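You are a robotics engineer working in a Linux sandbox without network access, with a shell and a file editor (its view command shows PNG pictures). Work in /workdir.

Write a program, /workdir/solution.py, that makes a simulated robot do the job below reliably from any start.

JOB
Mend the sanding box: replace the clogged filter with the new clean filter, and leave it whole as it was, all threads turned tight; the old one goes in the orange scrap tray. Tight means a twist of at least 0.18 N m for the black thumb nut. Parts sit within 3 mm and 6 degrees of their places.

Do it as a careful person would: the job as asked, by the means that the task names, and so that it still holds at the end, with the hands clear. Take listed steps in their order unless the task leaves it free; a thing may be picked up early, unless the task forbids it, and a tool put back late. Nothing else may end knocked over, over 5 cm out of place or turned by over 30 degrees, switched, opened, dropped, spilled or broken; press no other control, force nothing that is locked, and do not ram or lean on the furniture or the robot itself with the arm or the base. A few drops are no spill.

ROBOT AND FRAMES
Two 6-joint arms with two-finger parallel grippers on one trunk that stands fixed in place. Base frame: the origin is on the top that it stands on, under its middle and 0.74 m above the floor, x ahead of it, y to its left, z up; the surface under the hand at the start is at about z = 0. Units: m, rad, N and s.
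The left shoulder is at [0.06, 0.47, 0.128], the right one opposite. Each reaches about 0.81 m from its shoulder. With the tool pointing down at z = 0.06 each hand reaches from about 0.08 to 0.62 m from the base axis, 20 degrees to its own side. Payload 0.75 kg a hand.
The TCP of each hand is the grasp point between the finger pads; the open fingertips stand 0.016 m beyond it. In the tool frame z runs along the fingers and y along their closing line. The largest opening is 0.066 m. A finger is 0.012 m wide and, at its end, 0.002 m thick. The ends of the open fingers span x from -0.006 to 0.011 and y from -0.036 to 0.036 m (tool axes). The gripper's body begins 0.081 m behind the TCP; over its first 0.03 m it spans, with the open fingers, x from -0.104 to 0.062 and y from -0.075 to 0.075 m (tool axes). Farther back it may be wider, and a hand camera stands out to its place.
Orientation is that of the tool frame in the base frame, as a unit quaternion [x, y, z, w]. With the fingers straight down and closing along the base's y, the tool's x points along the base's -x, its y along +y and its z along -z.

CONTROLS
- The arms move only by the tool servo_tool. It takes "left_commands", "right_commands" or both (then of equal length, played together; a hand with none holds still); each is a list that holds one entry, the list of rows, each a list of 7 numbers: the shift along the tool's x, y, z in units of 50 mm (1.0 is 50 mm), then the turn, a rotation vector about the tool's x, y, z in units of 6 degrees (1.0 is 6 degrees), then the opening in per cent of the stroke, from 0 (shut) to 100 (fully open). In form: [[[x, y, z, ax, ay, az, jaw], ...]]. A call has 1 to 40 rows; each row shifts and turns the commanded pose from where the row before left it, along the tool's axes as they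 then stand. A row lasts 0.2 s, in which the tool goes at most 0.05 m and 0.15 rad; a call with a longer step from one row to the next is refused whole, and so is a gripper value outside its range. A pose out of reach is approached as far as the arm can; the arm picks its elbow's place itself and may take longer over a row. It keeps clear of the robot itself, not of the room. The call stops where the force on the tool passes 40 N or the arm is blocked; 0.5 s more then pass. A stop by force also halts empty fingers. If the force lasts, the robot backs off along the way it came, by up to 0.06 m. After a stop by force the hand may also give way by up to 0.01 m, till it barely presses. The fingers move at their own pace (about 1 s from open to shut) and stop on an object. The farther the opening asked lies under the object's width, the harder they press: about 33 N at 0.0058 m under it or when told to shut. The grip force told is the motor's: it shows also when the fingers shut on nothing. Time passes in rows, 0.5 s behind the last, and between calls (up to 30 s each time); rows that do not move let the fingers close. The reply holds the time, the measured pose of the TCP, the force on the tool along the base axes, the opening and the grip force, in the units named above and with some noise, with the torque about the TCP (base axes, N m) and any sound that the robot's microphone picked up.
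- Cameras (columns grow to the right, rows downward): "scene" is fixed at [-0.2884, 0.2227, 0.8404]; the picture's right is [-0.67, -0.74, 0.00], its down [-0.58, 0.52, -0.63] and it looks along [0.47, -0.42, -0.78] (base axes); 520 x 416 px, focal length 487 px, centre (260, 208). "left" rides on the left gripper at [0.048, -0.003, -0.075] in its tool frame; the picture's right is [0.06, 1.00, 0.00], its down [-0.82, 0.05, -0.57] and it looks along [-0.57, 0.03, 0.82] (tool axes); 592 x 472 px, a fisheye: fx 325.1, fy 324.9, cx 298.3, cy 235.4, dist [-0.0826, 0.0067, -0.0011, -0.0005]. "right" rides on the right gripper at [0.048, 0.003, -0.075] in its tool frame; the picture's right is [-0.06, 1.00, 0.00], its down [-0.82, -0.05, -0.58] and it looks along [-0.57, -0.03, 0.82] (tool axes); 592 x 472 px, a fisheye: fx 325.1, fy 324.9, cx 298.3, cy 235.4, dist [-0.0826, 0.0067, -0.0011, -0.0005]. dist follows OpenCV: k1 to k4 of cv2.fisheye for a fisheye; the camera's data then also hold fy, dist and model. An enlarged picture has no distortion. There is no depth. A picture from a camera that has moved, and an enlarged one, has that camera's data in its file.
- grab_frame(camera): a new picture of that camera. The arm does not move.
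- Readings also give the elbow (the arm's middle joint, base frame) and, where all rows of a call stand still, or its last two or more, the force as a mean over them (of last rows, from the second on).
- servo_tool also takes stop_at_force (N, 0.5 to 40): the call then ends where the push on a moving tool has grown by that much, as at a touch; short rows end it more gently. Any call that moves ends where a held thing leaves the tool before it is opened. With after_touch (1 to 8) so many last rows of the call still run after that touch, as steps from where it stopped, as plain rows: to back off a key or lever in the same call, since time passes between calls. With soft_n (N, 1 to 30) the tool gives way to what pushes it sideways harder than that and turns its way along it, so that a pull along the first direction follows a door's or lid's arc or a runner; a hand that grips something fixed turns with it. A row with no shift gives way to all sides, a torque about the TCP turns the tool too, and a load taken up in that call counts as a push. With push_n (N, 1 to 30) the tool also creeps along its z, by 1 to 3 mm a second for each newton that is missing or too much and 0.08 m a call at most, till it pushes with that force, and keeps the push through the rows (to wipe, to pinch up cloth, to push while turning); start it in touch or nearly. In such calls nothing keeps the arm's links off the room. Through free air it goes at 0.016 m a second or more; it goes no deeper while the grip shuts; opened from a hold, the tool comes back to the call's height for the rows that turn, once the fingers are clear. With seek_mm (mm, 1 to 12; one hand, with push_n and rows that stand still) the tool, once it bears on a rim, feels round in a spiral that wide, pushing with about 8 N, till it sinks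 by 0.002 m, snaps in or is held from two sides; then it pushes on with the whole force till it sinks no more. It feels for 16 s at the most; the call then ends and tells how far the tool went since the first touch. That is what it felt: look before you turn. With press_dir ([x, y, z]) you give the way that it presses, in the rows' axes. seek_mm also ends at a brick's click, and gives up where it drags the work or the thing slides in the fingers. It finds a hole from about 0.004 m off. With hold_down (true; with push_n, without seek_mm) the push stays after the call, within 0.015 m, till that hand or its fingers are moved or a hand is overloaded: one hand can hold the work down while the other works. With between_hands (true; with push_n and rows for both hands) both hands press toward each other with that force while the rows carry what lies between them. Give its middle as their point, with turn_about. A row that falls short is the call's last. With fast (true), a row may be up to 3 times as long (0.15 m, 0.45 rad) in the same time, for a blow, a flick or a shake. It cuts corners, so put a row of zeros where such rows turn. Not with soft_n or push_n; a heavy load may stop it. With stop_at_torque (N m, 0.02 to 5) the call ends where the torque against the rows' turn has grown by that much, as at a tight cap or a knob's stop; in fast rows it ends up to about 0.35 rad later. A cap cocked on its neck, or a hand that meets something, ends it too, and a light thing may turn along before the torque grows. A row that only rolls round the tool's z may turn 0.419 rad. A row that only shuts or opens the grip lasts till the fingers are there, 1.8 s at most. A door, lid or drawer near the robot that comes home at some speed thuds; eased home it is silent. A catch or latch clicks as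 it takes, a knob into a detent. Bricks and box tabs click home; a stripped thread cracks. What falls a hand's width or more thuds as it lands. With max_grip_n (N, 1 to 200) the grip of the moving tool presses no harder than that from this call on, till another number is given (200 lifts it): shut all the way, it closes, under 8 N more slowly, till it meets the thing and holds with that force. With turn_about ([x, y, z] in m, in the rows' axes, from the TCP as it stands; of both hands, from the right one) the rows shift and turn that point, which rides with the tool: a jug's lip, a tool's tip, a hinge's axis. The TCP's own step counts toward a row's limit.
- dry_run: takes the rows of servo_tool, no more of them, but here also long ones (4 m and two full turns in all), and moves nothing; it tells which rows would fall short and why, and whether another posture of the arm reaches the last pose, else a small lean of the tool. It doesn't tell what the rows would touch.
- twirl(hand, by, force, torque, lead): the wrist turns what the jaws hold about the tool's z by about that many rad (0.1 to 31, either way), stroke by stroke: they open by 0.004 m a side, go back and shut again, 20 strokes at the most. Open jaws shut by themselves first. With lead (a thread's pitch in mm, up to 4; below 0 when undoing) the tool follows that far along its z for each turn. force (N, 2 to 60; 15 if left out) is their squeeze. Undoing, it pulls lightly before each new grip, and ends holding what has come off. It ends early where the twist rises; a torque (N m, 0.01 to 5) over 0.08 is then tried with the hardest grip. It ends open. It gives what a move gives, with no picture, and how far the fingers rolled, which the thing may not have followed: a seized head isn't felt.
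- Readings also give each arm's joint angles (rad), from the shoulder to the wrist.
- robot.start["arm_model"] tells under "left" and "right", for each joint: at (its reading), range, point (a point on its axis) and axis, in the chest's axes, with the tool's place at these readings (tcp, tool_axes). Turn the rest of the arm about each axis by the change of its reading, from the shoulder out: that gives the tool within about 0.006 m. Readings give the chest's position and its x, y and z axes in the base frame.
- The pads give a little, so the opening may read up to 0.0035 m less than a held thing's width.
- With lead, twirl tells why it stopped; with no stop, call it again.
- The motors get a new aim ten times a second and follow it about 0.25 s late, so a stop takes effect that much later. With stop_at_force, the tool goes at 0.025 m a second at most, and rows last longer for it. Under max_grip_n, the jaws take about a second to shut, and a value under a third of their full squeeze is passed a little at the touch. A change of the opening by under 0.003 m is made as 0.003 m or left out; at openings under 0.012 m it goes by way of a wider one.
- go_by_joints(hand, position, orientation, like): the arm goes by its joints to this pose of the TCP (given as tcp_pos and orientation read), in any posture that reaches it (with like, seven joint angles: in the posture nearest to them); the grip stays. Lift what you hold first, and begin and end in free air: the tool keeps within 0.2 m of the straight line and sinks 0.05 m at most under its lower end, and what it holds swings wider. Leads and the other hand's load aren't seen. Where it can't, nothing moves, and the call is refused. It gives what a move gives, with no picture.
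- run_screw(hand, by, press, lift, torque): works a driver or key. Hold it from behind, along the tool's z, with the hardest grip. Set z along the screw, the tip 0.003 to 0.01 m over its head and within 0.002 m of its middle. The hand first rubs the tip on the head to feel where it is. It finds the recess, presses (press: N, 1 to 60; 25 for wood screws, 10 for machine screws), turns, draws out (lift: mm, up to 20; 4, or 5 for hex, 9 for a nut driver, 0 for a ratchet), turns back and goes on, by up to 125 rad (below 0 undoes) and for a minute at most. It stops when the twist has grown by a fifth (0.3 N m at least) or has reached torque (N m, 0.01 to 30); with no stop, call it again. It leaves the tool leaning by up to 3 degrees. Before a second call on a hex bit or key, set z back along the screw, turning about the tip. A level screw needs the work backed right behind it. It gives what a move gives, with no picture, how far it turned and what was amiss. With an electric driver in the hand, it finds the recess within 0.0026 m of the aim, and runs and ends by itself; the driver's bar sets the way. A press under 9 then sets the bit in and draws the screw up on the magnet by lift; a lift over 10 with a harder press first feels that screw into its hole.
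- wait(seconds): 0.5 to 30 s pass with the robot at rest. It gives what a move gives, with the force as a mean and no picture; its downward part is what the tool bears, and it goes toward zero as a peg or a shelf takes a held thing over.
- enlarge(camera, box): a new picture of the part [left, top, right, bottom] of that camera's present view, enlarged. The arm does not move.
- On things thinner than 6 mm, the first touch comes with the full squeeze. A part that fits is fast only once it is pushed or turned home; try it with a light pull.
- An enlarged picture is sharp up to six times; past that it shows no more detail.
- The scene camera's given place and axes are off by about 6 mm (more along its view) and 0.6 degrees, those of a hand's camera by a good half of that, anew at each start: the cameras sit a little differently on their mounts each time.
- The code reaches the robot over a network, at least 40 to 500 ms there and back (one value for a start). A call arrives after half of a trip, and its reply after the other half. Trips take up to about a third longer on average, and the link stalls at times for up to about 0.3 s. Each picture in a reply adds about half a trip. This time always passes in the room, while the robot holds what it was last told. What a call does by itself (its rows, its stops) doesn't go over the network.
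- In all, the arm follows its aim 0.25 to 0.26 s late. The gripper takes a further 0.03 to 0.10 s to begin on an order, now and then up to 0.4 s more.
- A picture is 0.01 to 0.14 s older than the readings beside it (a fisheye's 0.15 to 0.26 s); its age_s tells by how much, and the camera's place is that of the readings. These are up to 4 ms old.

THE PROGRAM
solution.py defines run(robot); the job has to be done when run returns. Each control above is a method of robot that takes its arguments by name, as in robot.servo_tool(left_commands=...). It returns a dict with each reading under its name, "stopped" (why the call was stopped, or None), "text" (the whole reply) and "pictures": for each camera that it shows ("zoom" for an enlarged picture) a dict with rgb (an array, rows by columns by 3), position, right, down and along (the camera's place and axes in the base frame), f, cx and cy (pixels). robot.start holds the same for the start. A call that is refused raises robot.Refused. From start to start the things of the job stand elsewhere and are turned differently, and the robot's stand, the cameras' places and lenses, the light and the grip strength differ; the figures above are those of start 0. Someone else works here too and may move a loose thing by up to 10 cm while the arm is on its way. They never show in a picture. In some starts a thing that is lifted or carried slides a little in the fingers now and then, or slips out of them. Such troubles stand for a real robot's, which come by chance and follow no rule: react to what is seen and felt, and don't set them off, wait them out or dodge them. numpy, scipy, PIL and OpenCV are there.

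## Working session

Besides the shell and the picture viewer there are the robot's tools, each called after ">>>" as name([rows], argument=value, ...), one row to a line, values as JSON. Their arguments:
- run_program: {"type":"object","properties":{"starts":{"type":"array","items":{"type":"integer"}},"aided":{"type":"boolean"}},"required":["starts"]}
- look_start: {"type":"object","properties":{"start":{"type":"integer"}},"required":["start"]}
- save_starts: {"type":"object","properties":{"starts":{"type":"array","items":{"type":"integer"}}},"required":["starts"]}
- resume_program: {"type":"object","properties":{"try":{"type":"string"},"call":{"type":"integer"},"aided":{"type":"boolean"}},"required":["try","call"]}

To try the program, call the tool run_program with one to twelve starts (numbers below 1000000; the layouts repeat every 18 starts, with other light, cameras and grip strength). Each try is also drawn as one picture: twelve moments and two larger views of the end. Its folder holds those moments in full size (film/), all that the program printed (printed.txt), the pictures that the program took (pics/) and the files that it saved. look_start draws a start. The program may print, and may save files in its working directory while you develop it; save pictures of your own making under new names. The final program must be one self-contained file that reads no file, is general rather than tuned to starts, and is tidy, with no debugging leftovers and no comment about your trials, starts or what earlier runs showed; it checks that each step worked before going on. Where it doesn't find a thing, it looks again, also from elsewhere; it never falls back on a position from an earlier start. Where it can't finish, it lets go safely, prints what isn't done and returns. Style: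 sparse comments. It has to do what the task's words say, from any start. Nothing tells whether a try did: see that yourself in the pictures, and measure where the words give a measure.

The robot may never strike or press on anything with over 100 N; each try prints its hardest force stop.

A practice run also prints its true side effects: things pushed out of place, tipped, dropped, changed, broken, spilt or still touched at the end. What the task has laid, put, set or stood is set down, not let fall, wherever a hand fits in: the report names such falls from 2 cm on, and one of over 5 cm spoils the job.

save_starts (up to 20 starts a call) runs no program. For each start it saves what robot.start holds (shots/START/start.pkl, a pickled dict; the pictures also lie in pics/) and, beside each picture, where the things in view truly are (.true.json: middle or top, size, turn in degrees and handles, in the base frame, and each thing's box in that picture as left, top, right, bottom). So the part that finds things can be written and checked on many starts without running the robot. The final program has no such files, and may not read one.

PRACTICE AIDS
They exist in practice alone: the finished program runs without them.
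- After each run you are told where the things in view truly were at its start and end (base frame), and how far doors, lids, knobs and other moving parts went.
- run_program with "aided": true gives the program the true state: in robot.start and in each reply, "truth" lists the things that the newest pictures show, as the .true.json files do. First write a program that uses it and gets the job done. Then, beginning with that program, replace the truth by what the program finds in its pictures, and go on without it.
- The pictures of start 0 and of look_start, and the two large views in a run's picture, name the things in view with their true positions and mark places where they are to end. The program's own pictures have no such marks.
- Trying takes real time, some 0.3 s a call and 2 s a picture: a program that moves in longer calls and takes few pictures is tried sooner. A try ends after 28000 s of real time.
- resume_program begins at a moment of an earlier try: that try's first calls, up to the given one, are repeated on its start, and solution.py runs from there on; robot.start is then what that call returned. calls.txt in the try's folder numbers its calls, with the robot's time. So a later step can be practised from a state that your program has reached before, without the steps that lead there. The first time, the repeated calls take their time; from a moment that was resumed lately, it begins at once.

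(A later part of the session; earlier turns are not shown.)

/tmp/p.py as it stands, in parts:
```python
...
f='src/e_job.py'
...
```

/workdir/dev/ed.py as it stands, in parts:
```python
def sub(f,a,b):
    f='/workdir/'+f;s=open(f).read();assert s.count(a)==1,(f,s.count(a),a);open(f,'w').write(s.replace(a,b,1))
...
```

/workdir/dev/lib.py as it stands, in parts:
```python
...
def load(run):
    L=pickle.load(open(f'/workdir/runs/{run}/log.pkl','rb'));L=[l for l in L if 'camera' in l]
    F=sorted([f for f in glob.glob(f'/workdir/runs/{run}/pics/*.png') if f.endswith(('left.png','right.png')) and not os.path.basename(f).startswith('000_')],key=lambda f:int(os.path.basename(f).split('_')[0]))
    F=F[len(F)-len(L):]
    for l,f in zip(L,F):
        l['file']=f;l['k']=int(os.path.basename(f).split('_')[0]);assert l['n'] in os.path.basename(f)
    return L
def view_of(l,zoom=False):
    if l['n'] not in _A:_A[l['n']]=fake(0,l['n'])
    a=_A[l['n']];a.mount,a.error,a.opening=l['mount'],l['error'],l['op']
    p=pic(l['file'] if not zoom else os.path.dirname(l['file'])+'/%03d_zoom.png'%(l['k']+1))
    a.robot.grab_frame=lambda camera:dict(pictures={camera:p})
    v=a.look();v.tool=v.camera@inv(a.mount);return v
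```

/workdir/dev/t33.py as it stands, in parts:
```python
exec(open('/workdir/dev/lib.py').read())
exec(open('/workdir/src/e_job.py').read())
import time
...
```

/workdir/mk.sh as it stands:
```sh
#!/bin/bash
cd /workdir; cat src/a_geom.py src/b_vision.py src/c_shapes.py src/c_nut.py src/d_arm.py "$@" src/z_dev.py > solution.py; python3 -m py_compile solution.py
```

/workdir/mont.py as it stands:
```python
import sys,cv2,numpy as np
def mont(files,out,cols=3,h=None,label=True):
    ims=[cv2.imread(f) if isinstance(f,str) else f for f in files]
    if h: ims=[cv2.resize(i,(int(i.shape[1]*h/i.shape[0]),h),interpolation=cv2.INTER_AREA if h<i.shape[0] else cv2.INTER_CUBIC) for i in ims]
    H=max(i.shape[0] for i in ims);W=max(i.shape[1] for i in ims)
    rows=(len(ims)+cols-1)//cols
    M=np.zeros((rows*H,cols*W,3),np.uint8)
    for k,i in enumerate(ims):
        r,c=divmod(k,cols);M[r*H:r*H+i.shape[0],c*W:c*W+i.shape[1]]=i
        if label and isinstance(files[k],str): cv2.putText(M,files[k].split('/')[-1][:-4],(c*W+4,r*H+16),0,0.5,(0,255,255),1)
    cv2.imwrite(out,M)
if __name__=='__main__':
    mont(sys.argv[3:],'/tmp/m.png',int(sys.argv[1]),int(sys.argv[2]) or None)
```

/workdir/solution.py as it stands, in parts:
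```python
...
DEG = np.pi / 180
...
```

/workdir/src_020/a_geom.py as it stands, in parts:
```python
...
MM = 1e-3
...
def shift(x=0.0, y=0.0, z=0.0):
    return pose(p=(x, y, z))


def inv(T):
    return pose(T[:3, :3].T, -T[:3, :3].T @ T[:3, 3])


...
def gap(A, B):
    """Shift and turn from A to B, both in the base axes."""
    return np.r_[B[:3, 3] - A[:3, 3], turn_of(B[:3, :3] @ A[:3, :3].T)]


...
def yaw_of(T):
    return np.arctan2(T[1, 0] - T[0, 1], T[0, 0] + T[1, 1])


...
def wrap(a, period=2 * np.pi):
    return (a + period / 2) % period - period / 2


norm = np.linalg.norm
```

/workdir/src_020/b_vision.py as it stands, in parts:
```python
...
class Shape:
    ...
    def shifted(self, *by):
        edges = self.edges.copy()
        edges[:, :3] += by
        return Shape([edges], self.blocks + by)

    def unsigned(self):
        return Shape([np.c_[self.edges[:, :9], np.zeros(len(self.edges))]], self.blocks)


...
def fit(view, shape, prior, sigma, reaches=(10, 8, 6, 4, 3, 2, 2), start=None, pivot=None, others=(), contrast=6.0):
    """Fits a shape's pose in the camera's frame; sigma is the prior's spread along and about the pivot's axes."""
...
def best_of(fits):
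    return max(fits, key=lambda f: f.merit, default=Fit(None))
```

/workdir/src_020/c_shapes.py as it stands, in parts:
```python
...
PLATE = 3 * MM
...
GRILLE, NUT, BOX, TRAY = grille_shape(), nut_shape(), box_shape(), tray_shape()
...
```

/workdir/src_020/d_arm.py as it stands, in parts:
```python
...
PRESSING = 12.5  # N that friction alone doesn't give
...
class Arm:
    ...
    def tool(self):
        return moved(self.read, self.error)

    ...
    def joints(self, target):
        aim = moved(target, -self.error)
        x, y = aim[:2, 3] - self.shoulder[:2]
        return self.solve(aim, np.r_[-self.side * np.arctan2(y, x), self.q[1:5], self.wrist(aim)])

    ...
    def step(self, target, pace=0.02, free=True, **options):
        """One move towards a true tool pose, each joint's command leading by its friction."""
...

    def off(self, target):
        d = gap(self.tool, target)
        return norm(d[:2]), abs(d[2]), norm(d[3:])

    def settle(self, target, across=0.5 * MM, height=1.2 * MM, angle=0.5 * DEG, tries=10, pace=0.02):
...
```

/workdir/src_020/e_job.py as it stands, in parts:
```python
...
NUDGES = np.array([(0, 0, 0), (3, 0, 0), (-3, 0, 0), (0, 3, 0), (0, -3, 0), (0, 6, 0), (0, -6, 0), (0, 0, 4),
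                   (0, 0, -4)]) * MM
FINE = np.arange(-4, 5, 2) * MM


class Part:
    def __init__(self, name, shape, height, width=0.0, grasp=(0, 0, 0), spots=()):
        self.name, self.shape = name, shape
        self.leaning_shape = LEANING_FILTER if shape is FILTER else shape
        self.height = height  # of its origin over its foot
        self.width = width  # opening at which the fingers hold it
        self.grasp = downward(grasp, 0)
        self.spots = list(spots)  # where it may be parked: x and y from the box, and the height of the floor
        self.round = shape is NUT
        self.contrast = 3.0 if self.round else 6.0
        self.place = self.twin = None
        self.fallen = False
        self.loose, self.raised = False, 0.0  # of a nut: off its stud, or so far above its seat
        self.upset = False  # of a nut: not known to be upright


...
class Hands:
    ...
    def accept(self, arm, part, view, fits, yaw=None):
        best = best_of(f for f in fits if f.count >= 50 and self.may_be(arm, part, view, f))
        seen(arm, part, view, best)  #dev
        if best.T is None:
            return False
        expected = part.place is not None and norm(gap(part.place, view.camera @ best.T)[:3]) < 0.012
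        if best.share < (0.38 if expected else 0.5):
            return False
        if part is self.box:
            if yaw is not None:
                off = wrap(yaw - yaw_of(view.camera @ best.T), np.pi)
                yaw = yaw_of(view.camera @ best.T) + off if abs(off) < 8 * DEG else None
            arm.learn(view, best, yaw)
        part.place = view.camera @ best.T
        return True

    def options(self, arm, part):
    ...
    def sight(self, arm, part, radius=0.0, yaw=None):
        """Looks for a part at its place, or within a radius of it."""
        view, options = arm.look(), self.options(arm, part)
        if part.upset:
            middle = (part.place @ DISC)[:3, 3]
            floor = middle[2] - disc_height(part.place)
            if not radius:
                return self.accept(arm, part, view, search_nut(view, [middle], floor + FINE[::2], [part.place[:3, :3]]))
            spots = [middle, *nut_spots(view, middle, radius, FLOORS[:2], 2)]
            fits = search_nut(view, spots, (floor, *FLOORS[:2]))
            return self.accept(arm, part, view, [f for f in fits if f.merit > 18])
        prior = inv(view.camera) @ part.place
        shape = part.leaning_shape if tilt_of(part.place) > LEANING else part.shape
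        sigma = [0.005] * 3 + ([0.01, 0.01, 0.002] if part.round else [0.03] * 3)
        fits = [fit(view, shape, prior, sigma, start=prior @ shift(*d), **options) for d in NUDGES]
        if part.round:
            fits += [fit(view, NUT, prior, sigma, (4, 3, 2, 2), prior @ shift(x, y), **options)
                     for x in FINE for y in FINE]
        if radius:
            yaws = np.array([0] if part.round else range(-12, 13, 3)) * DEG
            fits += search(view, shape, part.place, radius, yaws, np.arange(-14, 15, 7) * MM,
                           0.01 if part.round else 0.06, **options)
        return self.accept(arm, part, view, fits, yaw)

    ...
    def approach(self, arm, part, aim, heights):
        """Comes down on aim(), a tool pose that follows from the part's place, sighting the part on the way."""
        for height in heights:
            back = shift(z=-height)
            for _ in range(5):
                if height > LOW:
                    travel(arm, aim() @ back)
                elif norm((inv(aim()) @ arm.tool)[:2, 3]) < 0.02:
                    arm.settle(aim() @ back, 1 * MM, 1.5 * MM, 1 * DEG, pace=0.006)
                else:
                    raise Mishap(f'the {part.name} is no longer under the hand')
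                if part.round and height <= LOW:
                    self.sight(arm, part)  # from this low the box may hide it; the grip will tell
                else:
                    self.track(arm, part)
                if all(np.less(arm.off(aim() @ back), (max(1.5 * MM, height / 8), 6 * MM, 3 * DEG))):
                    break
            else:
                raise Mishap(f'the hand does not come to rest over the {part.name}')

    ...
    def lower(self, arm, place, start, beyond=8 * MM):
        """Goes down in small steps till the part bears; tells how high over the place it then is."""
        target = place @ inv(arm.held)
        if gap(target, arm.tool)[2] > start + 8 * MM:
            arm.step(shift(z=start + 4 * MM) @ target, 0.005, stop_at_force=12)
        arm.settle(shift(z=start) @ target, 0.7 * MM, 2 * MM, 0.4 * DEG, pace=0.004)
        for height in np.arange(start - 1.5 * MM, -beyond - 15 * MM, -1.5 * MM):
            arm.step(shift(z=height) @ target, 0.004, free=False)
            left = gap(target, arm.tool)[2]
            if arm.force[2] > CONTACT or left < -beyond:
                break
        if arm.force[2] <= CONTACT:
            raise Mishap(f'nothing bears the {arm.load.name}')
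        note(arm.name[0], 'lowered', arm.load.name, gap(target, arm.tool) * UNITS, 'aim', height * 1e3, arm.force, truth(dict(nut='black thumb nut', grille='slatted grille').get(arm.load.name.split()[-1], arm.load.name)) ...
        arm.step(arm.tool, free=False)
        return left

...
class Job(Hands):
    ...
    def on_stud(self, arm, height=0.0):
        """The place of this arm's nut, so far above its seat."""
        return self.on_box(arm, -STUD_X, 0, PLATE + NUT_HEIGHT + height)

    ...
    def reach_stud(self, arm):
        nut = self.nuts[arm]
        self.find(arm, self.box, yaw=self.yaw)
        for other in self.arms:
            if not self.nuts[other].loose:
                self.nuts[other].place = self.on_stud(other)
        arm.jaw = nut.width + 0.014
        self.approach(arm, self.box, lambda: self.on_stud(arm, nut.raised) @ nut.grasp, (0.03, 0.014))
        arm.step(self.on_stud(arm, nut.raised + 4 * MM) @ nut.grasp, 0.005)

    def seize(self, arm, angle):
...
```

>>> run_program(starts=[214,216,218,219,221], aided=true)

```text
start 214: the program ran to its end; ended at 1049 s after 769 calls; force stops 0; side effects: none; picture: runs/024_start214/film.png
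truly, at the start (base frame, m): clean filter middle [0.167, -0.268, 0.03], turned -44.0 degrees; slatted grille middle [0.16, -0.045, 0.095], turned -90.0 degrees; black thumb nut middle [0.16, 0.033, 0.094], turned -90.0 degrees; black thumb nut middle [0.16, -0.123, 0.094], turned -90.0 degrees; clogged filter middle [0.16, -0.045, 0.062], turned -90.0 degrees; scrap tray top [0.185, 0.155, 0.014], turned -90.0 degrees; sanding box middle [0.175, -0.045, 0.056], turned -90.0 degrees; repair board middle [0.21, -0.045, 0.005], turned -90.0 degrees; sanding box leaflet middle [0.474, -0.085, 0.133], turned -92.0 degrees; orange scrap tray middle [0.185, 0.155, 0.023], turned -90.0 degrees
truly, at the end (base frame, m): clean filter middle [0.161, -0.044, 0.062], turned -90.0 degrees; slatted grille middle [0.161, -0.043, 0.094], turned -90.0 degrees; black thumb nut middle [0.161, 0.034, 0.094], turned 41.0 degrees; black thumb nut middle [0.161, -0.122, 0.094], turned -167.0 degrees; clogged filter middle [0.185, 0.154, 0.034], turned 1.0 degrees; scrap tray top [0.186, 0.156, 0.014], turned -90.0 degrees; orange scrap tray middle [0.186, 0.156, 0.023], turned -90.0 degrees; sanding box middle [0.176, -0.044, 0.056], turned -90.0 degrees; sanding box leaflet middle [0.474, -0.085, 0.133], turned -92.0 degrees; repair board middle [0.21, -0.044, 0.005], turned -90.0 degrees; folded blue t-shirt middle [0.31, 0.653, 0.031], turned -89.0 degrees
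The left nut is tight: the wrist reads 0.39 N m.
The right nut is tight: the wrist reads 0.36 N m.
The sanding box is mended.

start 216: the program ran to its end; ended at 1089 s after 802 calls; force stops 0; side effects: none; picture: runs/024_start216/film.png
truly, at the start (base frame, m): clean filter middle [0.106, -0.282, 0.03], turned -99.0 degrees; slatted grille middle [0.16, -0.045, 0.095], turned -90.0 degrees; black thumb nut middle [0.16, 0.033, 0.094], turned -90.0 degrees; black thumb nut middle [0.16, -0.123, 0.094], turned -90.0 degrees; clogged filter middle [0.16, -0.045, 0.062], turned -90.0 degrees; scrap tray top [0.185, 0.155, 0.014], turned -90.0 degrees; folded blue t-shirt middle [0.31, 0.653, 0.031], turned -89.0 degrees; folded blue t-shirt middle [0.313, 0.657, 0.01], turned -91.0 degrees; sanding box middle [0.175, -0.045, 0.056], turned -90.0 degrees; repair board middle [0.21, -0.045, 0.005], turned -90.0 degrees; sanding box leaflet middle [0.532, -0.03, 0.133], turned -78.0 degrees; orange scrap tray middle [0.185, 0.155, 0.023], turned -90.0 degrees
truly, at the end (base frame, m): clean filter middle [0.159, -0.047, 0.062], turned -91.0 degrees; slatted grille middle [0.16, -0.048, 0.094], turned -91.0 degrees; black thumb nut middle [0.161, 0.031, 0.094], turned -166.0 degrees; black thumb nut middle [0.158, -0.125, 0.094], turned -174.0 degrees; clogged filter middle [0.185, 0.152, 0.034], turned 0.0 degrees; scrap tray top [0.185, 0.154, 0.014], turned -90.0 degrees; orange scrap tray middle [0.185, 0.154, 0.023], turned -90.0 degrees; sanding box middle [0.174, -0.048, 0.056], turned -91.0 degrees; repair board middle [0.21, -0.046, 0.005], turned -90.0 degrees; folded blue t-shirt middle [0.31, 0.653, 0.031], turned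 -89.0 degrees; folded blue t-shirt middle [0.313, 0.657, 0.01], turned -91.0 degrees; sanding box leaflet middle [0.532, -0.03, 0.133], turned -78.0 degrees
The left nut is tight: the wrist reads 0.37 N m.
The right nut is tight: the wrist reads 0.33 N m.
The sanding box is mended.

start 218: the program ran to its end; ended at 1168 s after 771 calls; force stops 0; side effects: none; picture: runs/024_start218/film.png
truly, at the start (base frame, m): clean filter middle [0.095, -0.295, 0.03], turned -145.0 degrees; slatted grille middle [0.16, -0.045, 0.095], turned -90.0 degrees; black thumb nut middle [0.16, 0.033, 0.094], turned -90.0 degrees; black thumb nut middle [0.16, -0.123, 0.094], turned -90.0 degrees; clogged filter middle [0.16, -0.045, 0.062], turned -90.0 degrees; scrap tray top [0.185, 0.155, 0.014], turned -90.0 degrees; sanding box middle [0.175, -0.045, 0.056], turned -90.0 degrees; repair board middle [0.21, -0.045, 0.005], turned -90.0 degrees; orange scrap tray middle [0.185, 0.155, 0.023], turned -90.0 degrees; sanding box leaflet middle [0.52, -0.134, 0.133], turned -102.0 degrees
truly, at the end (base frame, m): clean filter middle [0.161, -0.047, 0.062], turned -90.0 degrees; slatted grille middle [0.161, -0.047, 0.094], turned -90.0 degrees; black thumb nut middle [0.16, 0.032, 0.094], turned -163.0 degrees; black thumb nut middle [0.161, -0.124, 0.094], turned -161.0 degrees; clogged filter middle [0.184, 0.154, 0.034], turned 0.0 degrees; scrap tray top [0.185, 0.154, 0.014], turned -90.0 degrees; orange scrap tray middle [0.185, 0.154, 0.023], turned -90.0 degrees; sanding box middle [0.175, -0.046, 0.056], turned -90.0 degrees; sanding box leaflet middle [0.52, -0.134, 0.133], turned -102.0 degrees; repair board middle [0.21, -0.046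, 0.005], turned -90.0 degrees
The left nut is tight: the wrist reads 0.41 N m.
The right nut is tight: the wrist reads 0.36 N m.
The sanding box is mended.

start 219: the program ran to its end; ended at 1081 s after 799 calls; force stops 1, the hardest at 56 N; side effects: none; picture: runs/024_start219/film.png
truly, at the start (base frame, m): clean filter middle [0.081, -0.223, 0.03], turned 176.0 degrees; slatted grille middle [0.16, -0.045, 0.095], turned -90.0 degrees; black thumb nut middle [0.16, 0.033, 0.094], turned -90.0 degrees; black thumb nut middle [0.16, -0.123, 0.094], turned -90.0 degrees; clogged filter middle [0.16, -0.045, 0.062], turned -90.0 degrees; scrap tray top [0.185, 0.155, 0.014], turned -90.0 degrees; sanding box middle [0.175, -0.045, 0.056], turned -90.0 degrees; sanding box leaflet middle [0.509, 0.057, 0.133], turned -91.0 degrees; repair board middle [0.21, -0.045, 0.005], turned -90.0 degrees; orange scrap tray middle [0.185, 0.155, 0.023], turned -90.0 degrees
truly, at the end (base frame, m): clean filter middle [0.161, -0.045, 0.062], turned 90.0 degrees; slatted grille middle [0.162, -0.046, 0.094], turned -90.0 degrees; black thumb nut middle [0.161, 0.032, 0.094], turned -157.0 degrees; black thumb nut middle [0.161, -0.124, 0.094], turned -154.0 degrees; clogged filter middle [0.185, 0.153, 0.034], turned 0.0 degrees; scrap tray top [0.186, 0.154, 0.014], turned -90.0 degrees; orange scrap tray middle [0.186, 0.154, 0.023], turned -90.0 degrees; sanding box middle [0.176, -0.046, 0.056], turned -90.0 degrees; repair board middle [0.211, -0.045, 0.005], turned -90.0 degrees; sanding box leaflet middle [0.509, 0.057, 0.133], turned -91.0 degrees
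Trying again: the left hand was stopped.
The left nut is tight: the wrist reads 0.39 N m.
The right nut is tight: the wrist reads 0.39 N m.
The sanding box is mended.

start 221: the program ran to its end; ended at 1109 s after 791 calls; force stops 0; side effects: none; picture: runs/024_start221/film.png
truly, at the start (base frame, m): clean filter middle [0.165, -0.328, 0.029], turned -48.0 degrees; slatted grille middle [0.16, -0.045, 0.095], turned -90.0 degrees; black thumb nut middle [0.16, 0.033, 0.094], turned -90.0 degrees; black thumb nut middle [0.16, -0.123, 0.094], turned -90.0 degrees; clogged filter middle [0.16, -0.045, 0.062], turned -90.0 degrees; scrap tray top [0.185, 0.155, 0.014], turned -90.0 degrees; sanding box middle [0.175, -0.045, 0.056], turned -90.0 degrees; repair board middle [0.21, -0.045, 0.005], turned -90.0 degrees; orange scrap tray middle [0.185, 0.155, 0.023], turned -90.0 degrees; sanding box leaflet middle [0.514, -0.125, 0.133], turned -80.0 degrees
truly, at the end (base frame, m): clean filter middle [0.16, -0.045, 0.062], turned -90.0 degrees; slatted grille middle [0.161, -0.045, 0.094], turned -90.0 degrees; black thumb nut middle [0.161, 0.033, 0.094], turned -157.0 degrees; black thumb nut middle [0.16, -0.123, 0.094], turned -159.0 degrees; clogged filter middle [0.183, 0.154, 0.034], turned -1.0 degrees; scrap tray top [0.185, 0.155, 0.014], turned -90.0 degrees; orange scrap tray middle [0.185, 0.155, 0.023], turned -90.0 degrees; sanding box middle [0.175, -0.045, 0.056], turned -90.0 degrees; sanding box leaflet middle [0.514, -0.125, 0.133], turned -80.0 degrees; repair board middle [0.21, -0.045, 0.005], turned -90.0 degrees
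The left nut is tight: the wrist reads 0.43 N m.
The right nut is tight: the wrist reads 0.37 N m.
The sanding box is mended.
```

```bash
cd /workdir; cp final_023.py solution.py; grep -n -B14 -A6 "MISHAP" runs/024_start219/notes.txt | cut -c1-210
```

```text
101-386 504 ends [-77.54  -0.16   2.66  78.46  -0.63   2.1 ]
102-392 511 r sees clean filter 0.83 243 [158.95 -45.52  62.87] 88.68 tilt 0.36 err [-0.6  -2.45  6.81]
103-393 511 r sees box 0.78 143 [158.66 -46.03  84.07] 88.52 tilt 0.34 err [-0.6  -2.45  6.81]
104-393 511 check clean filter [0.06 0.55 0.3 ] 0.36 0.17
105-396 517 ===== fitting the grille
106-399 523 l sees box 0.79 324 [156.47 -55.68  83.91] 89.7 tilt 1.33 err [1.35 0.28 1.95]
107-402 526 l sees box 0.76 242 [155.73 -53.9   78.04] 89.82 tilt 0.37 err [2.1  1.38 1.94]
108-405 528 l sees box 0.72 238 [155.97 -54.36  82.81] 89.81 tilt 0.15 err [1.73 1.42 1.93]
109-408 530 l sees box 0.7 234 [155.67 -53.82  82.47] 89.73 tilt 0.09 err [1.87 1.46 1.93]
110-411 536 l sees grille 0.75 573 [269.8  325.81   3.24] 2.15 tilt 1.93 err [1.95 1.42 1.93]
111-414 540 l sees grille 0.58 399 [267.3  328.85  -1.77] -0.08 tilt 2.33 err [1.95 1.42 1.93]
112-416 541 l sees grille 0.59 392 [265.44 329.3    0.71] -0.75 tilt 2.41 err [1.95 1.42 1.93]
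113-418 544 l sees grille 0.57 367 [266.69 328.53   0.67] -0.41 tilt 2.0 err [1.95 1.42 1.93]
114-419 545 left stopped stopped in row 4 (left hand): the force on the tool passed its limit at 56 N (the readings are from after the stop); the commanded pose is now the measured one
115:419 545 MISHAP the left hand was stopped
116-427 558 l sees box 0.71 324 [155.55 -54.38  82.87] 89.85 tilt 0.38 err [1.95 1.42 1.93]
117-430 561 l sees box 0.74 242 [155.98 -54.73  79.61] 90.03 tilt 0.38 err [1.71 1.12 1.94]
118-433 565 l sees box 0.68 232 [155.62 -54.39  82.43] 89.73 tilt 0.18 err [1.8  1.48 1.93]
119-436 571 l sees grille 0.77 572 [273.55 317.53   2.04] 2.31 tilt 1.87 err [1.98 1.46 1.93]
120-439 575 l sees grille 0.73 396 [269.66 309.53  -4.03] 0.42 tilt 1.89 err [1.98 1.46 1.93]
121-441 576 l sees grille 0.72 385 [268.19 307.44  -0.1 ] -0.13 tilt 1.91 err [1.98 1.46 1.93]
```

```bash
cd /workdir; python3 - <<'EOF'
import pickle
for s in (216,214):
    L=pickle.load(open(f'runs/024_start{s}/log.pkl','rb'))
    last=None
    print('==',s)
    for e in L:
        b=[(tuple(t['centre'][:2]),t['yaw']) for t in (e['truth'] or []) if t['name']=='sanding box']
        if b and b!=last: print(e['call'],e['n'],b,e.get('load')); last=b
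EOF
grep "=====" runs/024_start216/notes.txt
```

```text
== 216
3 left [((0.175, -0.045), -90.0)] None
159 right [((0.174, -0.046), -91.0)] None
170 right [((0.174, -0.047), -91.0)] None
== 214
3 left [((0.175, -0.045), -90.0)] None
737 right [((0.176, -0.044), -90.0)] None
11 14 ===== finding the clean filter
20 31 ===== finding the scrap tray
24 38 ===== taking off the left nut
128 181 ===== taking off the right nut
234 329 ===== taking off the grille
288 395 ===== putting the clogged filter in the tray
335 453 ===== fitting the clean filter
454 583 ===== fitting the grille
534 678 ===== fitting and tightening the left nut
664 879 ===== fitting and tightening the right nut
```

```bash
cd /workdir; awk '$1>=409 && $1<=446' runs/024_start219/trace.txt | cut -c1-200; python3 - <<'EOF'
import pickle
L=pickle.load(open('runs/024_start219/log.pkl','rb'))
for e in L:
    if 405<e['call']<450: print(e['call'],e['n'],[(t['centre'],t['yaw'],t['tilt']) for t in (e['truth'] or []) if 'grille' in t['name']], e.get('share'))
EOF
cat dev/v40.py; python3 dev/v40.py 024_start219:414 024_start219:416 024_start219:418 024_start219:441 && echo ok
```

```text
409 531.8 l step [157.1 -56.2 160.1] miss [ 0.9   1.1   0.1  -0.08 -0.08  0.08] lead [ 1. 21. -7.  3.  2. -2.] F [-1.5  7.  -2.1] op 66.0
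410 536.4 l step [234.9 313.5 163.2] miss [-0.43  0.16  3.2  -1.82 -0.45 -0.07] lead [ -2. -17.   7.   2.  -2.   2.] F [ 2.7 -2.6  1.4] op 66.0
412 538.3 l step [272.  325.1 157.2] miss [-0.24  0.96 -2.8   0.44  0.88  0.12] lead [-2. 17. -7. -2. -7. -2.] F [-2.9  1.8 -1.4] op 23.4
413 540.1 l step [272.9 325.3  72. ] miss [ 0.66  1.16  1.71  0.14 -0.16 -0.03] lead [ 2. 17.  7. -2. -2.  2.] F [0.  0.8 1.4] op 23.4
415 541.3 l step [270.  326.4  65. ] miss [-0.26  0.15 -0.22 -0.02  0.21  0.38] lead [ 2. 17.  7. -6. -2. -2.] F [-0.1  0.4  2.2] op 23.4
417 543.5 l step [268.8 327.7  40.6] miss [-0.03  0.08 -0.11  0.07  0.11 -0.56] lead [ 2. 17.  7. -2. -2. -2.] F [ 1.2 -0.9  2.1] op 23.4
421 547.9 l step [271.5 325.   46.9] miss [-0.8   0.5  -0.4   0.23  0.12  0.  ] lead [ -2. -17.  -7.   6.   2.  -6.] F [ 0.5  0.8 -3.4] op 35.3
422 549.3 l step [272.4 323.7  56.6] miss [ 0.1  -0.8  -0.7  -0.11  0.01 -0.46] lead [ -2. -17.  -7.   2.   2.  -2.] F [ 0.7 -0.3 -3.7] op 35.3
423 550.7 l step [271.6 325.5  67.9] miss [-0.7   1.    0.6   0.   -0.11 -0.12] lead [ -2. -17.  -7.  -2.   2.   2.] F [ 0.7 -0.3 -2.9] op 35.3
424 552.4 l step [271.7 324.8 159.8] miss [ 0.1  -0.7  -0.2  -0.23 -0.01  0.23] lead [ -1. -17.  -7.   2.   2.  -2.] F [ 0.3  0.  -3.1] op 66.0
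425 557.0 l step [157.2 -23.4 183.3] miss [ 1.36  0.35 -9.18  1.31 -0.51  0.4 ] lead [ 2. 17. -7. -2.  2. -2.] F [-1.3  7.2 -2.7] op 66.0
426 558.0 l step [154.4 -25.5 188.8] miss [-1.44 -1.75 -3.68  0.48  0.3  -0.23] lead [ -4. -21.  -7.   2.  -5.  -2.] F [ 1.1 -1.4 -1.7] op 66.0
428 560.2 l step [156.8 -57.1 161.9] miss [ 0.7   1.52  1.9   0.    0.08 -0.51] lead [ 2. 17. -7.  2.  2.  2.] F [-0.5  8.4 -2.4] op 66.0
429 561.1 l step [157.3 -58.5 151.2] miss [ 1.2   0.12  1.7   0.18 -0.26  0.46] lead [ 2. 17.  7. -2. -2.  2.] F [ 1.4 -1.5  1.2] op 66.0
431 563.7 l step [155.5 -58.2 120.3] miss [-0.03  0.22 -5.82  0.59  0.11  0.12] lead [  2. -17.   7.  -2.  -2.  -1.] F [ 0.8 -9.1  2.2] op 66.0
432 564.7 l step [155.2 -58.1 126.1] miss [-0.33  0.32 -0.02  0.02  0.02  0.04] lead [  1. -17.  -9.  -2.   3.  -2.] F [ 0.   0.4 -2.2] op 66.0
434 566.1 l step [153.9 -59.4 164.1] miss [-1.3  -1.3   4.1  -0.65 -0.   -0.4 ] lead [-1. 17. -7. -4.  2. -2.] F [-1.6  8.5 -2.5] op 66.0
435 570.9 l step [235.1 322.5 161.8] miss [-2.19 -1.07  1.8  -1.47  0.07 -0.15] lead [ -2. -17.   7.   2.  -2.   2.] F [ 2.2 -2.9  1. ] op 66.0
437 573.0 l step [272.7 318.8 155.1] miss [-3.3   2.84 -4.9   0.67  0.58  0.29] lead [-2. 17. -7. -2. -2.  2.] F [-2.8  0.8 -1. ] op 23.4
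438 574.8 l step [278.5 315.3  72. ] miss [ 2.5  -0.66  2.91 -0.11 -0.02 -0.07] lead [-2. 17.  7.  2. -2.  6.] F [ 0.4 -0.5  2.5] op 23.4
440 576.1 l step [272.3 308.5  62.4] miss [ 0.19  0.69 -0.61  0.29  0.11  0.21] lead [ 2. 17.  7. -2. -2.  2.] F [ 0.1 -0.7  2.1] op 23.4
442 578.0 l step [271.2 305.5  40.2] miss [-0.26 -0.71  0.27 -0.11  0.06  0.08] lead [ 2. 17.  7.  2. -2. -2.] F [0.8 0.  2.3] op 23.4
444 579.6 l step [273.7 306.5  22. ] miss [ 0.98 -0.29 -0.48 -0.02 -0.12 -0.3 ] lead [-2. 17.  7. -2. -2.  6.] F [-0.2 -0.9  2.5] op 23.4
445 580.7 l step [272.  307.4  23. ] miss [-0.72  0.61  0.52 -0.02 -0.02  0.16] lead [  2. -17.   7.   2.   2.   2.] F [ 3.  -1.5 -2.6] op 23.4
408 left [([0.267, 0.319, 0.011], 1.0, 0)] 0.7001633422612444
411 left [([0.267, 0.319, 0.011], 1.0, 0)] 0.7519627262828802
414 left [([0.267, 0.319, 0.011], 1.0, 0)] 0.5842028761870778
416 left [([0.267, 0.319, 0.011], 1.0, 0)] 0.5872131809164972
418 left [([0.267, 0.319, 0.011], 1.0, 0)] 0.5728395878339922
427 left [([0.27, 0.312, 0.011], 1.0, 0)] 0.7147564910817528
430 left [([0.27, 0.312, 0.011], 1.0, 0)] 0.7381170518711351
433 left [([0.27, 0.312, 0.011], 1.0, 0)] 0.6831777463836292
436 left [([0.27, 0.312, 0.011], 1.0, 0)] 0.768967928004656
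439 left [([0.27, 0.312, 0.011], 1.0, 0)] 0.7287707694762178
441 left [([0.27, 0.312, 0.011], 1.0, 0)] 0.7244494999137028
443 left [([0.27, 0.312, 0.011], 1.0, 0)] 0.7108917639239114
446 left [([0.27, 0.312, 0.011], 1.0, 0)] 0.6753327690235186
exec(open('/workdir/dev/lib.py').read())
F=[]
for i,a in enumerate(sys.argv[1:]):
    run,c=a.split(':');l=[l for l in load(run) if l['call']==int(c)][0];v=view_of(l)
    im=draw(v,1,0.7,marks=[]);cv2.imwrite(f'/tmp/{run[-7:]}_{c}.png',im);F.append(f'/tmp/{run[-7:]}_{c}.png')
os.system('python3 /workdir/mont.py 3 400 '+' '.join(F))
ok
```

View /tmp/m.png

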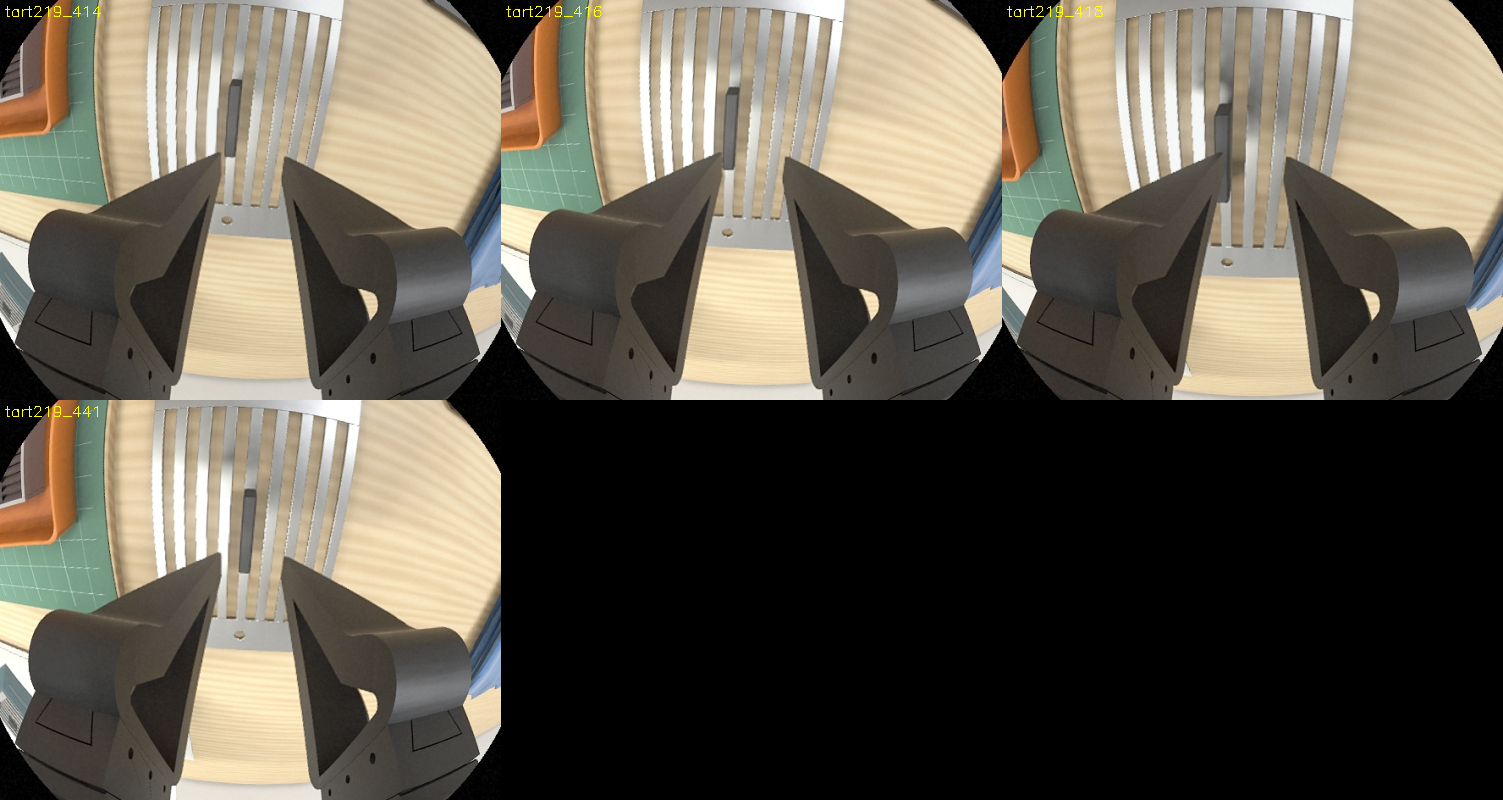

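```bash
cd /workdir; cat dev/lib.py; nproc; sed -n 1,25p dev/t41.py
```

```text
import sys,json,pickle,glob,os
sys.path.insert(0,'/workdir');sys.path.insert(0,'/workdir/dev')
for _f in ('a_geom','b_vision','c_shapes','c_nut','d_arm'): exec(open(f'/workdir/src/{_f}.py').read())
from mont import mont
np.set_printoptions(precision=2,suppress=True,linewidth=200)
UNITS=np.array([1e3,1e3,1e3,57.3,57.3,57.3])
def note(*a): pass
def pic(path):
    p=json.load(open(path[:-4]+'.json'));p['rgb']=np.ascontiguousarray(cv2.imread(path)[...,::-1]);return p
def draw(v,k=2,gamma=1,marks=None):
    im=cv2.resize((255*(v.rgb[...,::-1]/255.)**gamma).astype(np.uint8),None,fx=k,fy=k,interpolation=cv2.INTER_CUBIC)
    for uv,ag in ([v.marks] if marks is None else marks):
        for p,a in zip(uv,np.broadcast_to(ag,len(uv))): cv2.circle(im,tuple(int(x) for x in np.round(((p+.5)*k-.5)*8)),9,(0,int(255*a),int(255*(1-a))),-1,cv2.LINE_AA,3)
    return im
def rectify(v,T,x0,x1,y0,y1,res,z=0):
    """T: thing in camera frame"""
    X,Y=np.meshgrid(np.arange(x0,x1,res),np.arange(y0,y1,res));P=np.stack([X,-Y,0*X+z],-1)*MM
    return np.ascontiguousarray(v.sample(v.project(apply(T,P)),v.rgb)[...,::-1])
def bundle(views,Ts,fn,g,sg,iters=8,reach=3):
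    g=np.array(g,float);g0=g.copy();n=len(g);Ts=list(Ts)
    for it in range(iters):
        S=fn(g);D=[(fn(g+1e-3*np.eye(n)[i]).edges[:,:3]-S.edges[:,:3])/1e-3 for i in range(n)]
        S.edges=np.c_[S.edges,np.arange(len(S.edges))]
        N=n+6*len(views);H=np.zeros((N,N));b=np.zeros(N);rs=[]
        for k,(v,T) in enumerate(zip(views,Ts)):
            E,P,uv,nn=visible_edges(v,S,T,());idx=E[:,10].astype(int)
            off,st=nearest_edges(v,uv,nn,E[:,9],reach)
            gr=np.stack([((v.project(P+d*1e-5)-uv)*nn).sum(1)/1e-5 for d in T[:3,:3].T],1)
            J=np.zeros((len(E),N));J[:,n+6*k:n+6*k+6]=np.c_[gr,np.cross(E[:,:3],gr)]
            for i in range(n):J[:,i]=(gr*D[i][idx]).sum(1)
            w=st**2/(st**2+36)/(1+(off/(reach/3))**2)**1.5
            H+=J.T@(J*w[:,None]);b+=J.T@(w*off);v.marks=(uv,st**2/(st**2+36)*np.exp(-off**2));rs.append(v.marks[1].mean())
        H[:n,:n]+=np.diag(1/np.array(sg,float)**2);b[:n]-=(g-g0)/np.array(sg,float)**2;H[n:,n:]+=np.eye(N-n)*1e2
        d=np.linalg.solve(H,b);g+=d[:n]
        Ts=[T@from_vector(d[n+6*k:n+6*k+6]) for k,T in enumerate(Ts)]
    return g,Ts,np.array(rs)
class Bot: pass
def fake(start=0,name='left'):
    r=Bot();r.start=pickle.load(open(f'/workdir/shots/{start%18}/start.pkl','rb'));return Arm(r,name)
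def keep(*a): pass
_A={}
def load(run):
    L=pickle.load(open(f'/workdir/runs/{run}/log.pkl','rb'));L=[l for l in L if 'camera' in l]
    F=sorted([f for f in glob.glob(f'/workdir/runs/{run}/pics/*.png') if f.endswith(('left.png','right.png')) and not os.path.basename(f).startswith('000_')],key=lambda f:int(os.path.basename(f).split('_')[0]))
    F=F[len(F)-len(L):]
    for l,f in zip(L,F):
        l['file']=f;l['k']=int(os.path.basename(f).split('_')[0]);assert l['n'] in os.path.basename(f)
    return L
def view_of(l,zoom=False):
    if l['n'] not in _A:_A[l['n']]=fake(0,l['n'])
    a=_A[l['n']];a.mount,a.error,a.opening=l['mount'],l['error'],l['op']
    p=pic(l['file'] if not zoom else os.path.dirname(l['file'])+'/%03d_zoom.png'%(l['k']+1))
    a.robot.grab_frame=lambda camera:dict(pictures={camera:p})
    v=a.look();v.tool=v.camera@inv(a.mount);return v
2
exec(open('/workdir/dev/lib.py').read())
rows=[]
for d in sorted(glob.glob('/workdir/runs/01[3-9]_start*')+glob.glob('/workdir/runs/02*_start*')):
    run=os.path.basename(d)
    try:L=load(run)
    except Exception: continue
    prev=None
    for l in L:
        if l.get('part')=='box' and 'found' in l:
            if prev is not None and prev['n']==l['n'] and norm(prev['camera'][:2,3]-l['camera'][:2,3])<0.11 and l['call']-prev['call']<25 and l['camera'][2,3]<0.215 and prev['camera'][2,3]<0.23:
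                dy=wrap(yaw_of(l['found'])-yaw_of(l['prior']),np.pi)/DEG
                rows.append((run,l['call'],l['share'],dy,norm(gap(l['found'],l['prior'])[:3])*1e3,tilt_of(l['found'])/DEG))
            prev=l
A=np.array([r[2:] for r in rows]);print(len(A));print('share',np.percentile(A[:,0],[0.1,1,5,50]));
for k,n in ((1,'yaw'),(2,'pos'),(3,'tilt')):print(n,np.percentile(np.abs(A[:,k]),[50,95,99,99.9]))
for r in rows:
    if abs(r[3])>1.8 or r[4]>5 or r[2]<0.45: print(r[0],r[1],*['%.2f'%x for x in r[2:]])
F=[]
for d in sorted(glob.glob('/workdir/runs/017_start*')):
    F+=[j['F'] for j in pickle.load(open(d+'/joints.pkl','rb')) if j['free']]
F=np.array(F);print(len(F),np.percentile(F[:,2],[0,0.1,1,50,99,99.9,100]),np.percentile(norm(F[:,:2],axis=1),[50,99,99.9,100]))
```

```bash
cd /workdir; cat > dev/t50.py <<'EOF'
exec(open('/workdir/dev/lib.py').read())
COVERED = GRILLE.shifted(0, 0, PLATE)
rows=[]
for d in sorted(glob.glob(sys.argv[1])):
    run=os.path.basename(d)
    try:L=load(run)
    except Exception: continue
    for l in L:
        if 'found' not in l or l['share']<0.38: continue
        if l['part']=='grille': shape=GRILLE.unsigned()
        elif l['part']=='box' and l['covered']: shape=COVERED
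        else: continue
        v=view_of(l); T=inv(v.camera)@l['found']
        prior=inv(v.camera)@l['prior'] if l['prior'] is not None and norm(gap(l['prior'],l['found'])[:3])<0.02 and abs(wrap(yaw_of(l['prior'])-yaw_of(l['found'])))<0.3 else T
        others=[(NUT,inv(l['mount'])@l['held'])] if l['load'] and 'nut' in l['load'] else []
        sg=[0.005]*3+[0.03]*3
        a=fit(v,shape,prior,sg,start=T,others=others)
        alts=[fit(v,shape,prior,sg,start=T@shift(y=s*12.25*MM),others=others) for s in (1,-1)]
        alts=[f for f in alts if abs((inv(a.T)@f.T)[1,3])>6*MM]
        b=best_of(alts)
        rows.append((run,l['call'],l['part'],a.share,a.count,b.share,b.count,b.merit/a.merit,(inv(a.T)@b.T)[:3,3]*1e3 if b.T is not None else None,inv(T)[:3,3]*1e3))
pickle.dump(rows,open(sys.argv[2],'wb'))
EOF
(timeout 560 python3 dev/t50.py '/workdir/runs/017_start*' /tmp/a.pkl &  timeout 560 python3 dev/t50.py '/workdir/runs/02[024]_start*' /tmp/b.pkl; wait); python3 - <<'EOF'
import pickle,numpy as np
np.set_printoptions(precision=0,suppress=True)
R=pickle.load(open('/tmp/a.pkl','rb'))+pickle.load(open('/tmp/b.pkl','rb'))
for p in ('grille','box'):
    r=np.array([x[7] for x in R if x[2]==p]);print(p,len(r),[round(float(v),2) for v in np.percentile(r,[50,90,99,99.9])],(r>1).sum())
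for x in sorted(R,key=lambda x:-x[7])[:25]: print(x[0],x[1],x[2],'%.2f %d | %.2f %d | %.2f'%x[3:8],x[8],x[9])
EOF
```

```text
grille 346 [0.65, 0.73, 0.79, 1.49] 3
box 1506 [0.73, 0.79, 0.86, 0.9] 1
024_start219 414 grille 0.58 399 | 0.71 401 | 1.50 [ -0. -12.  -0.] [-47.  -5. 147.]
024_start219 416 grille 0.59 392 | 0.71 393 | 1.47 [ -0. -12.  -0.] [-47.  -4. 139.]
024_start219 418 grille 0.57 367 | 0.68 366 | 1.42 [ -0. -12.  -0.] [-50.  -3. 115.]
017_start116 22 box 0.41 569 | 0.42 572 | 1.06 [ -4. -12.   2.] [315. -12. 209.]
022_start41 177 box 0.65 229 | 0.61 237 | 0.90 [ -0. -12.   0.] [-30.  11. 107.]
022_start37 179 box 0.63 201 | 0.60 201 | 0.90 [  0. -12.   0.] [-31.   1.  95.]
022_start41 184 box 0.65 222 | 0.60 231 | 0.90 [ -0. -12.   0.] [-32.  11. 106.]
022_start41 170 box 0.64 221 | 0.60 230 | 0.90 [ -0. -12.   0.] [-30.   8. 104.]
022_start41 163 box 0.64 216 | 0.60 224 | 0.90 [  0. -12.   0.] [-32.  10. 106.]
017_start110 175 box 0.64 215 | 0.60 224 | 0.89 [  0. -12.  -0.] [-33.  10. 105.]
017_start119 191 box 0.64 224 | 0.59 232 | 0.89 [  0. -12.   0.] [-32.   9. 104.]
017_start117 152 box 0.63 196 | 0.59 200 | 0.88 [  0. -12.  -0.] [-34.   3.  97.]
022_start42 187 box 0.64 222 | 0.59 227 | 0.88 [  0. -12.  -0.] [-30.   7. 101.]
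020_start21 196 box 0.66 240 | 0.60 251 | 0.87 [ -0. -12.   0.] [-30.  13. 111.]
017_start110 66 box 0.64 250 | 0.62 228 | 0.87 [ -0. -12.   0.] [ 44. -24.  99.]
017_start110 138 box 0.63 212 | 0.57 220 | 0.87 [  0. -12.  -0.] [-32.   8. 103.]
017_start115 180 box 0.68 235 | 0.62 242 | 0.87 [ -0. -12.   0.] [-29.  10. 107.]
017_start109 160 box 0.63 199 | 0.58 201 | 0.87 [  0. -12.   0.] [-33.   3.  97.]
022_start40 167 box 0.65 245 | 0.59 256 | 0.86 [ -0. -12.   0.] [-27.  15. 105.]
022_start42 192 box 0.64 221 | 0.59 226 | 0.86 [  0. -12.   0.] [-31.   7. 102.]
017_start111 181 box 0.64 245 | 0.58 253 | 0.86 [  0. -12.   0.] [-26.  11. 107.]
022_start38 193 box 0.65 216 | 0.59 223 | 0.86 [ -0. -12.  -0.] [-30.   6.  99.]
024_start214 162 box 0.63 230 | 0.57 237 | 0.85 [  0. -12.  -0.] [-26.  10. 107.]
024_start214 178 box 0.63 234 | 0.57 241 | 0.85 [ -0. -12.   0.] [-28.  10. 108.]
022_start41 201 box 0.68 222 | 0.61 230 | 0.85 [ -0. -12.   0.] [-31.  10. 109.]
```

```bash
cd /workdir; grep -h " stopped stopped" runs/01[4-9]_*/notes.txt runs/02*/notes.txt | grep -v "torque\|twist" | cut -c1-170 | head; grep -c "lowered" runs/01[4-9]_*/notes.txt runs/02*/notes.txt | awk -F: '{s+=$2} END{print s" lowerings"}'; python3 - <<'EOF'
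import pickle,glob,os,numpy as np
R={(x[0],x[1]):x for x in pickle.load(open('/tmp/a.pkl','rb'))+pickle.load(open('/tmp/b.pkl','rb'))}
out=[]
for run in sorted(set(k[0] for k in R)):
    last={}
    for l in pickle.load(open(f'runs/{run}/log.pkl','rb')):
        if 'found' in l and l['share']>0.38:
            p=(l['camera']@np.linalg.inv(l['mount']))[:3,3]
            if np.linalg.norm(p-last.get(l['part'],np.zeros(3)))>0.04 and (run,l['call']) in R:
                x=R[run,l['call']]
                off=(np.linalg.inv(l['found'])@l['prior'])[1,3]*1e3 if l['prior'] is not None else 0
                out.append((x[7],run,l['call'],l['part'],l['load'],x[9][2],off))
            last[l['part']]=p
print(len(out))
for o in sorted(out,reverse=True)[:8]: print('%.2f'%o[0],*o[1:5],'%.0f'%o[5])
for p in ('grille','box'):
    o=np.array([abs(x[6]) for x in out if x[3]==p and x[5]<160]); print(p,len(o),np.percentile(o,[50,90,97,100]).round(1))
F=[]
for d in sorted(glob.glob('runs/024_start*')):
    f=np.array([j['F'] for j in pickle.load(open(d+'/joints.pkl','rb')) if j['free']]); print(d,np.sort(np.linalg.norm(f[:,:2],axis=1))[-4:].round(1),np.sort(f[:,2])[-3:])
EOF
```

```text
250 350 left stopped stopped in row 4 (left hand): the held thing left the tool; the commanded pose is now the measured one
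274 383 left stopped stopped in row 1 (left hand): the held thing left the tool; the commanded pose is now the measured one
348 535 right stopped stopped in row 9 (right hand): the held thing left the tool; the commanded pose is now the measured one
338 500 left stopped stopped in row 1 (left hand): the force on the tool passed its limit at 44 N (the readings are from after the stop); the commanded pose is now the me
353 523 left stopped stopped in row 4 (left hand): the force on the tool passed its limit at 44 N (the readings are from after the stop); the commanded pose is now the me
369 546 left stopped stopped in row 3 (left hand): the force on the tool passed its limit at 41 N (the readings are from after the stop); the commanded pose is now the me
379 563 left stopped stopped in row 9 (left hand): the force on the tool changed by as much as was asked; the commanded pose now lies on the row's line, as far along as t
387 575 left stopped stopped in row 9 (left hand): the force on the tool changed by as much as was asked; the commanded pose now lies on the row's line, as far along as t
321 446 left stopped stopped in row 1 (left hand): the force on the tool passed its limit at 40 N (the readings are from after the stop); the commanded pose is now the me
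329 460 left stopped stopped in row 5 (left hand): the force on the tool passed its limit at 56 N (the readings are from after the stop); the commanded pose is now the me
762 lowerings
447
1.50 024_start219 414 grille None 147
1.06 017_start116 22 box None 209
0.85 017_start115 21 box None 182
0.83 017_start116 32 box None 221
0.81 024_start218 666 box right nut 127
0.80 020_start34 21 box None 186
0.80 024_start218 28 box None 193
0.79 017_start116 30 box None 223
grille 120 [1.  4.2 6.8 8.5]
box 106 [0.8 2.3 3.1 7.4]
runs/024_start214 [8.1 8.8 8.8 9.1] [2.8 3.  3. ]
runs/024_start216 [8.7 8.9 8.9 9.9] [2.6 2.6 3. ]
runs/024_start218 [8.7 8.9 9.4 9.6] [3. 3. 3.]
runs/024_start219 [8.7 9.1 9.3 9.4] [2.6 3.  4.3]
runs/024_start221 [7.9 9.3 9.3 9.3] [2.7 2.8 3.1]
```

```bash
cd /workdir; cat > /tmp/p.py <<'EOF'
exec(open('/workdir/dev/ed.py').read())
f='src/e_job.py'
sub(f,'''FINE = np.arange(-4, 5, 2) * MM
''','''WIDE_NUDGES = np.array([(0, y, 0) for y in (-15, -12, -9, 9, 12, 15)]) * MM  # one slat looks much like the next
FINE = np.arange(-4, 5, 2) * MM
''')
sub(f,'''        self.fallen = False
        self.loose''','''        self.seen_from = np.zeros(3)
        self.fallen = False
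        self.loose''')
sub(f,'''        part.place = view.camera @ best.T
        return True
''','''        part.place, part.seen_from = view.camera @ best.T, arm.tool[:3, 3]
        return True
''')
sub(f,'''        fits = [fit(view, shape, prior, sigma, start=prior @ shift(*d), **options) for d in NUDGES]
''','''        nudges = NUDGES if norm(arm.tool[:3, 3] - part.seen_from) < 0.04 else [*NUDGES, *WIDE_NUDGES]
        fits = [fit(view, shape, prior, sigma, start=prior @ shift(*d), **options) for d in nudges]
''')
sub(f,'''                elif norm((inv(aim()) @ arm.tool)[:2, 3]) < 0.02:
                    arm.settle(aim() @ back, 1 * MM, 1.5 * MM, 1 * DEG, pace=0.006)
''','''                elif norm((inv(aim()) @ arm.tool)[:2, 3]) < 0.02:
                    arm.feel_down(aim() @ back)
                    arm.settle(aim() @ back, 1 * MM, 1.5 * MM, 1 * DEG, pace=0.006)
''')
sub(f,'''        if gap(target, arm.tool)[2] > start + 8 * MM:
            arm.step(shift(z=start + 4 * MM) @ target, 0.005, stop_at_force=12)
''','''        arm.feel_down(shift(z=start + 4 * MM) @ target)
''')
sub(f,'''        arm.step(self.on_stud(arm, nut.raised + 4 * MM) @ nut.grasp, 0.005)
''','''        arm.feel_down(self.on_stud(arm, nut.raised + 4 * MM) @ nut.grasp)
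''')
sub('src/d_arm.py','''    def off(self, target):
''','''    def feel_down(self, target):
        """Goes slowly down to a pose that lies well below, ready to stop at a touch."""
        if gap(target, self.tool)[2] > 4 * MM:
            self.step(target, 0.005, stop_at_force=PRESSING)

    def off(self, target):
''')
EOF
python3 /tmp/p.py; ./mk.sh src/e_job.py; python3 dev/mock.py | tail -3; cp final_023.py solution.py; for s in 221 218; do ls runs/023_start$s/pics | grep png | tr '\n' ' ' | sed 's/.png//g; s/_left/l/g; s/_right/r/g' | cut -c330-; echo; done
```

```text
The left nut is tight: the wrist reads 0.40 N m.
The right nut is tight: the wrist reads 0.40 N m.
The sanding box is mended.
 379r 387r 433r 439r 440r 446l 449l 452l 455l 459l 462l 464l 466l 475l 498l 504l 507l 509l 512l 517l 521l 529l 531l 534l 537l 540l 542l 549l 552l 557l 580l 581l 584l 592l 603l 613l 621l 630l 640l 649l 650l 653l 662l 663l 666l 689r 693r 696r 698r 700r 706r 709r 712r 724r 726r 736r 738r 747r 749r 766r 767r 770r 778r 785r 792r 799r 806r 813r 820r 831r 832r 835r 

 395r 397r 401r 404r 412r 451r 457r 458r 464l 467l 471l 474l 478l 481l 484l 494l 515l 521l 524l 526l 531l 534l 536l 542l 545l 549l 567l 568l 571l 577l 585l 593l 601l 607l 614l 622l 629l 630l 633l 655r 659r 662r 664r 666r 674r 676r 679r 681r 683r 690r 693r 696r 699r 712r 715r 725r 727r 738r 742r 753r 755r 766r 769r 778r 781r 789r 791r 800r 804r 813r 816r 824r 826r 845r 846r 849r 856r 864r 872r 878r 885r 891r 900r 909r 910r 913r 
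```

```bash
cd /workdir; a=runs/023_start221/pics; b=runs/023_start218/pics; python3 mont.py 4 260 $a/507_left.png $a/509_left.png $a/512_left.png $a/517_left.png $b/662_right.png $b/664_right.png $b/666_right.png $b/676_right.png && echo ok
```

```text
ok
```

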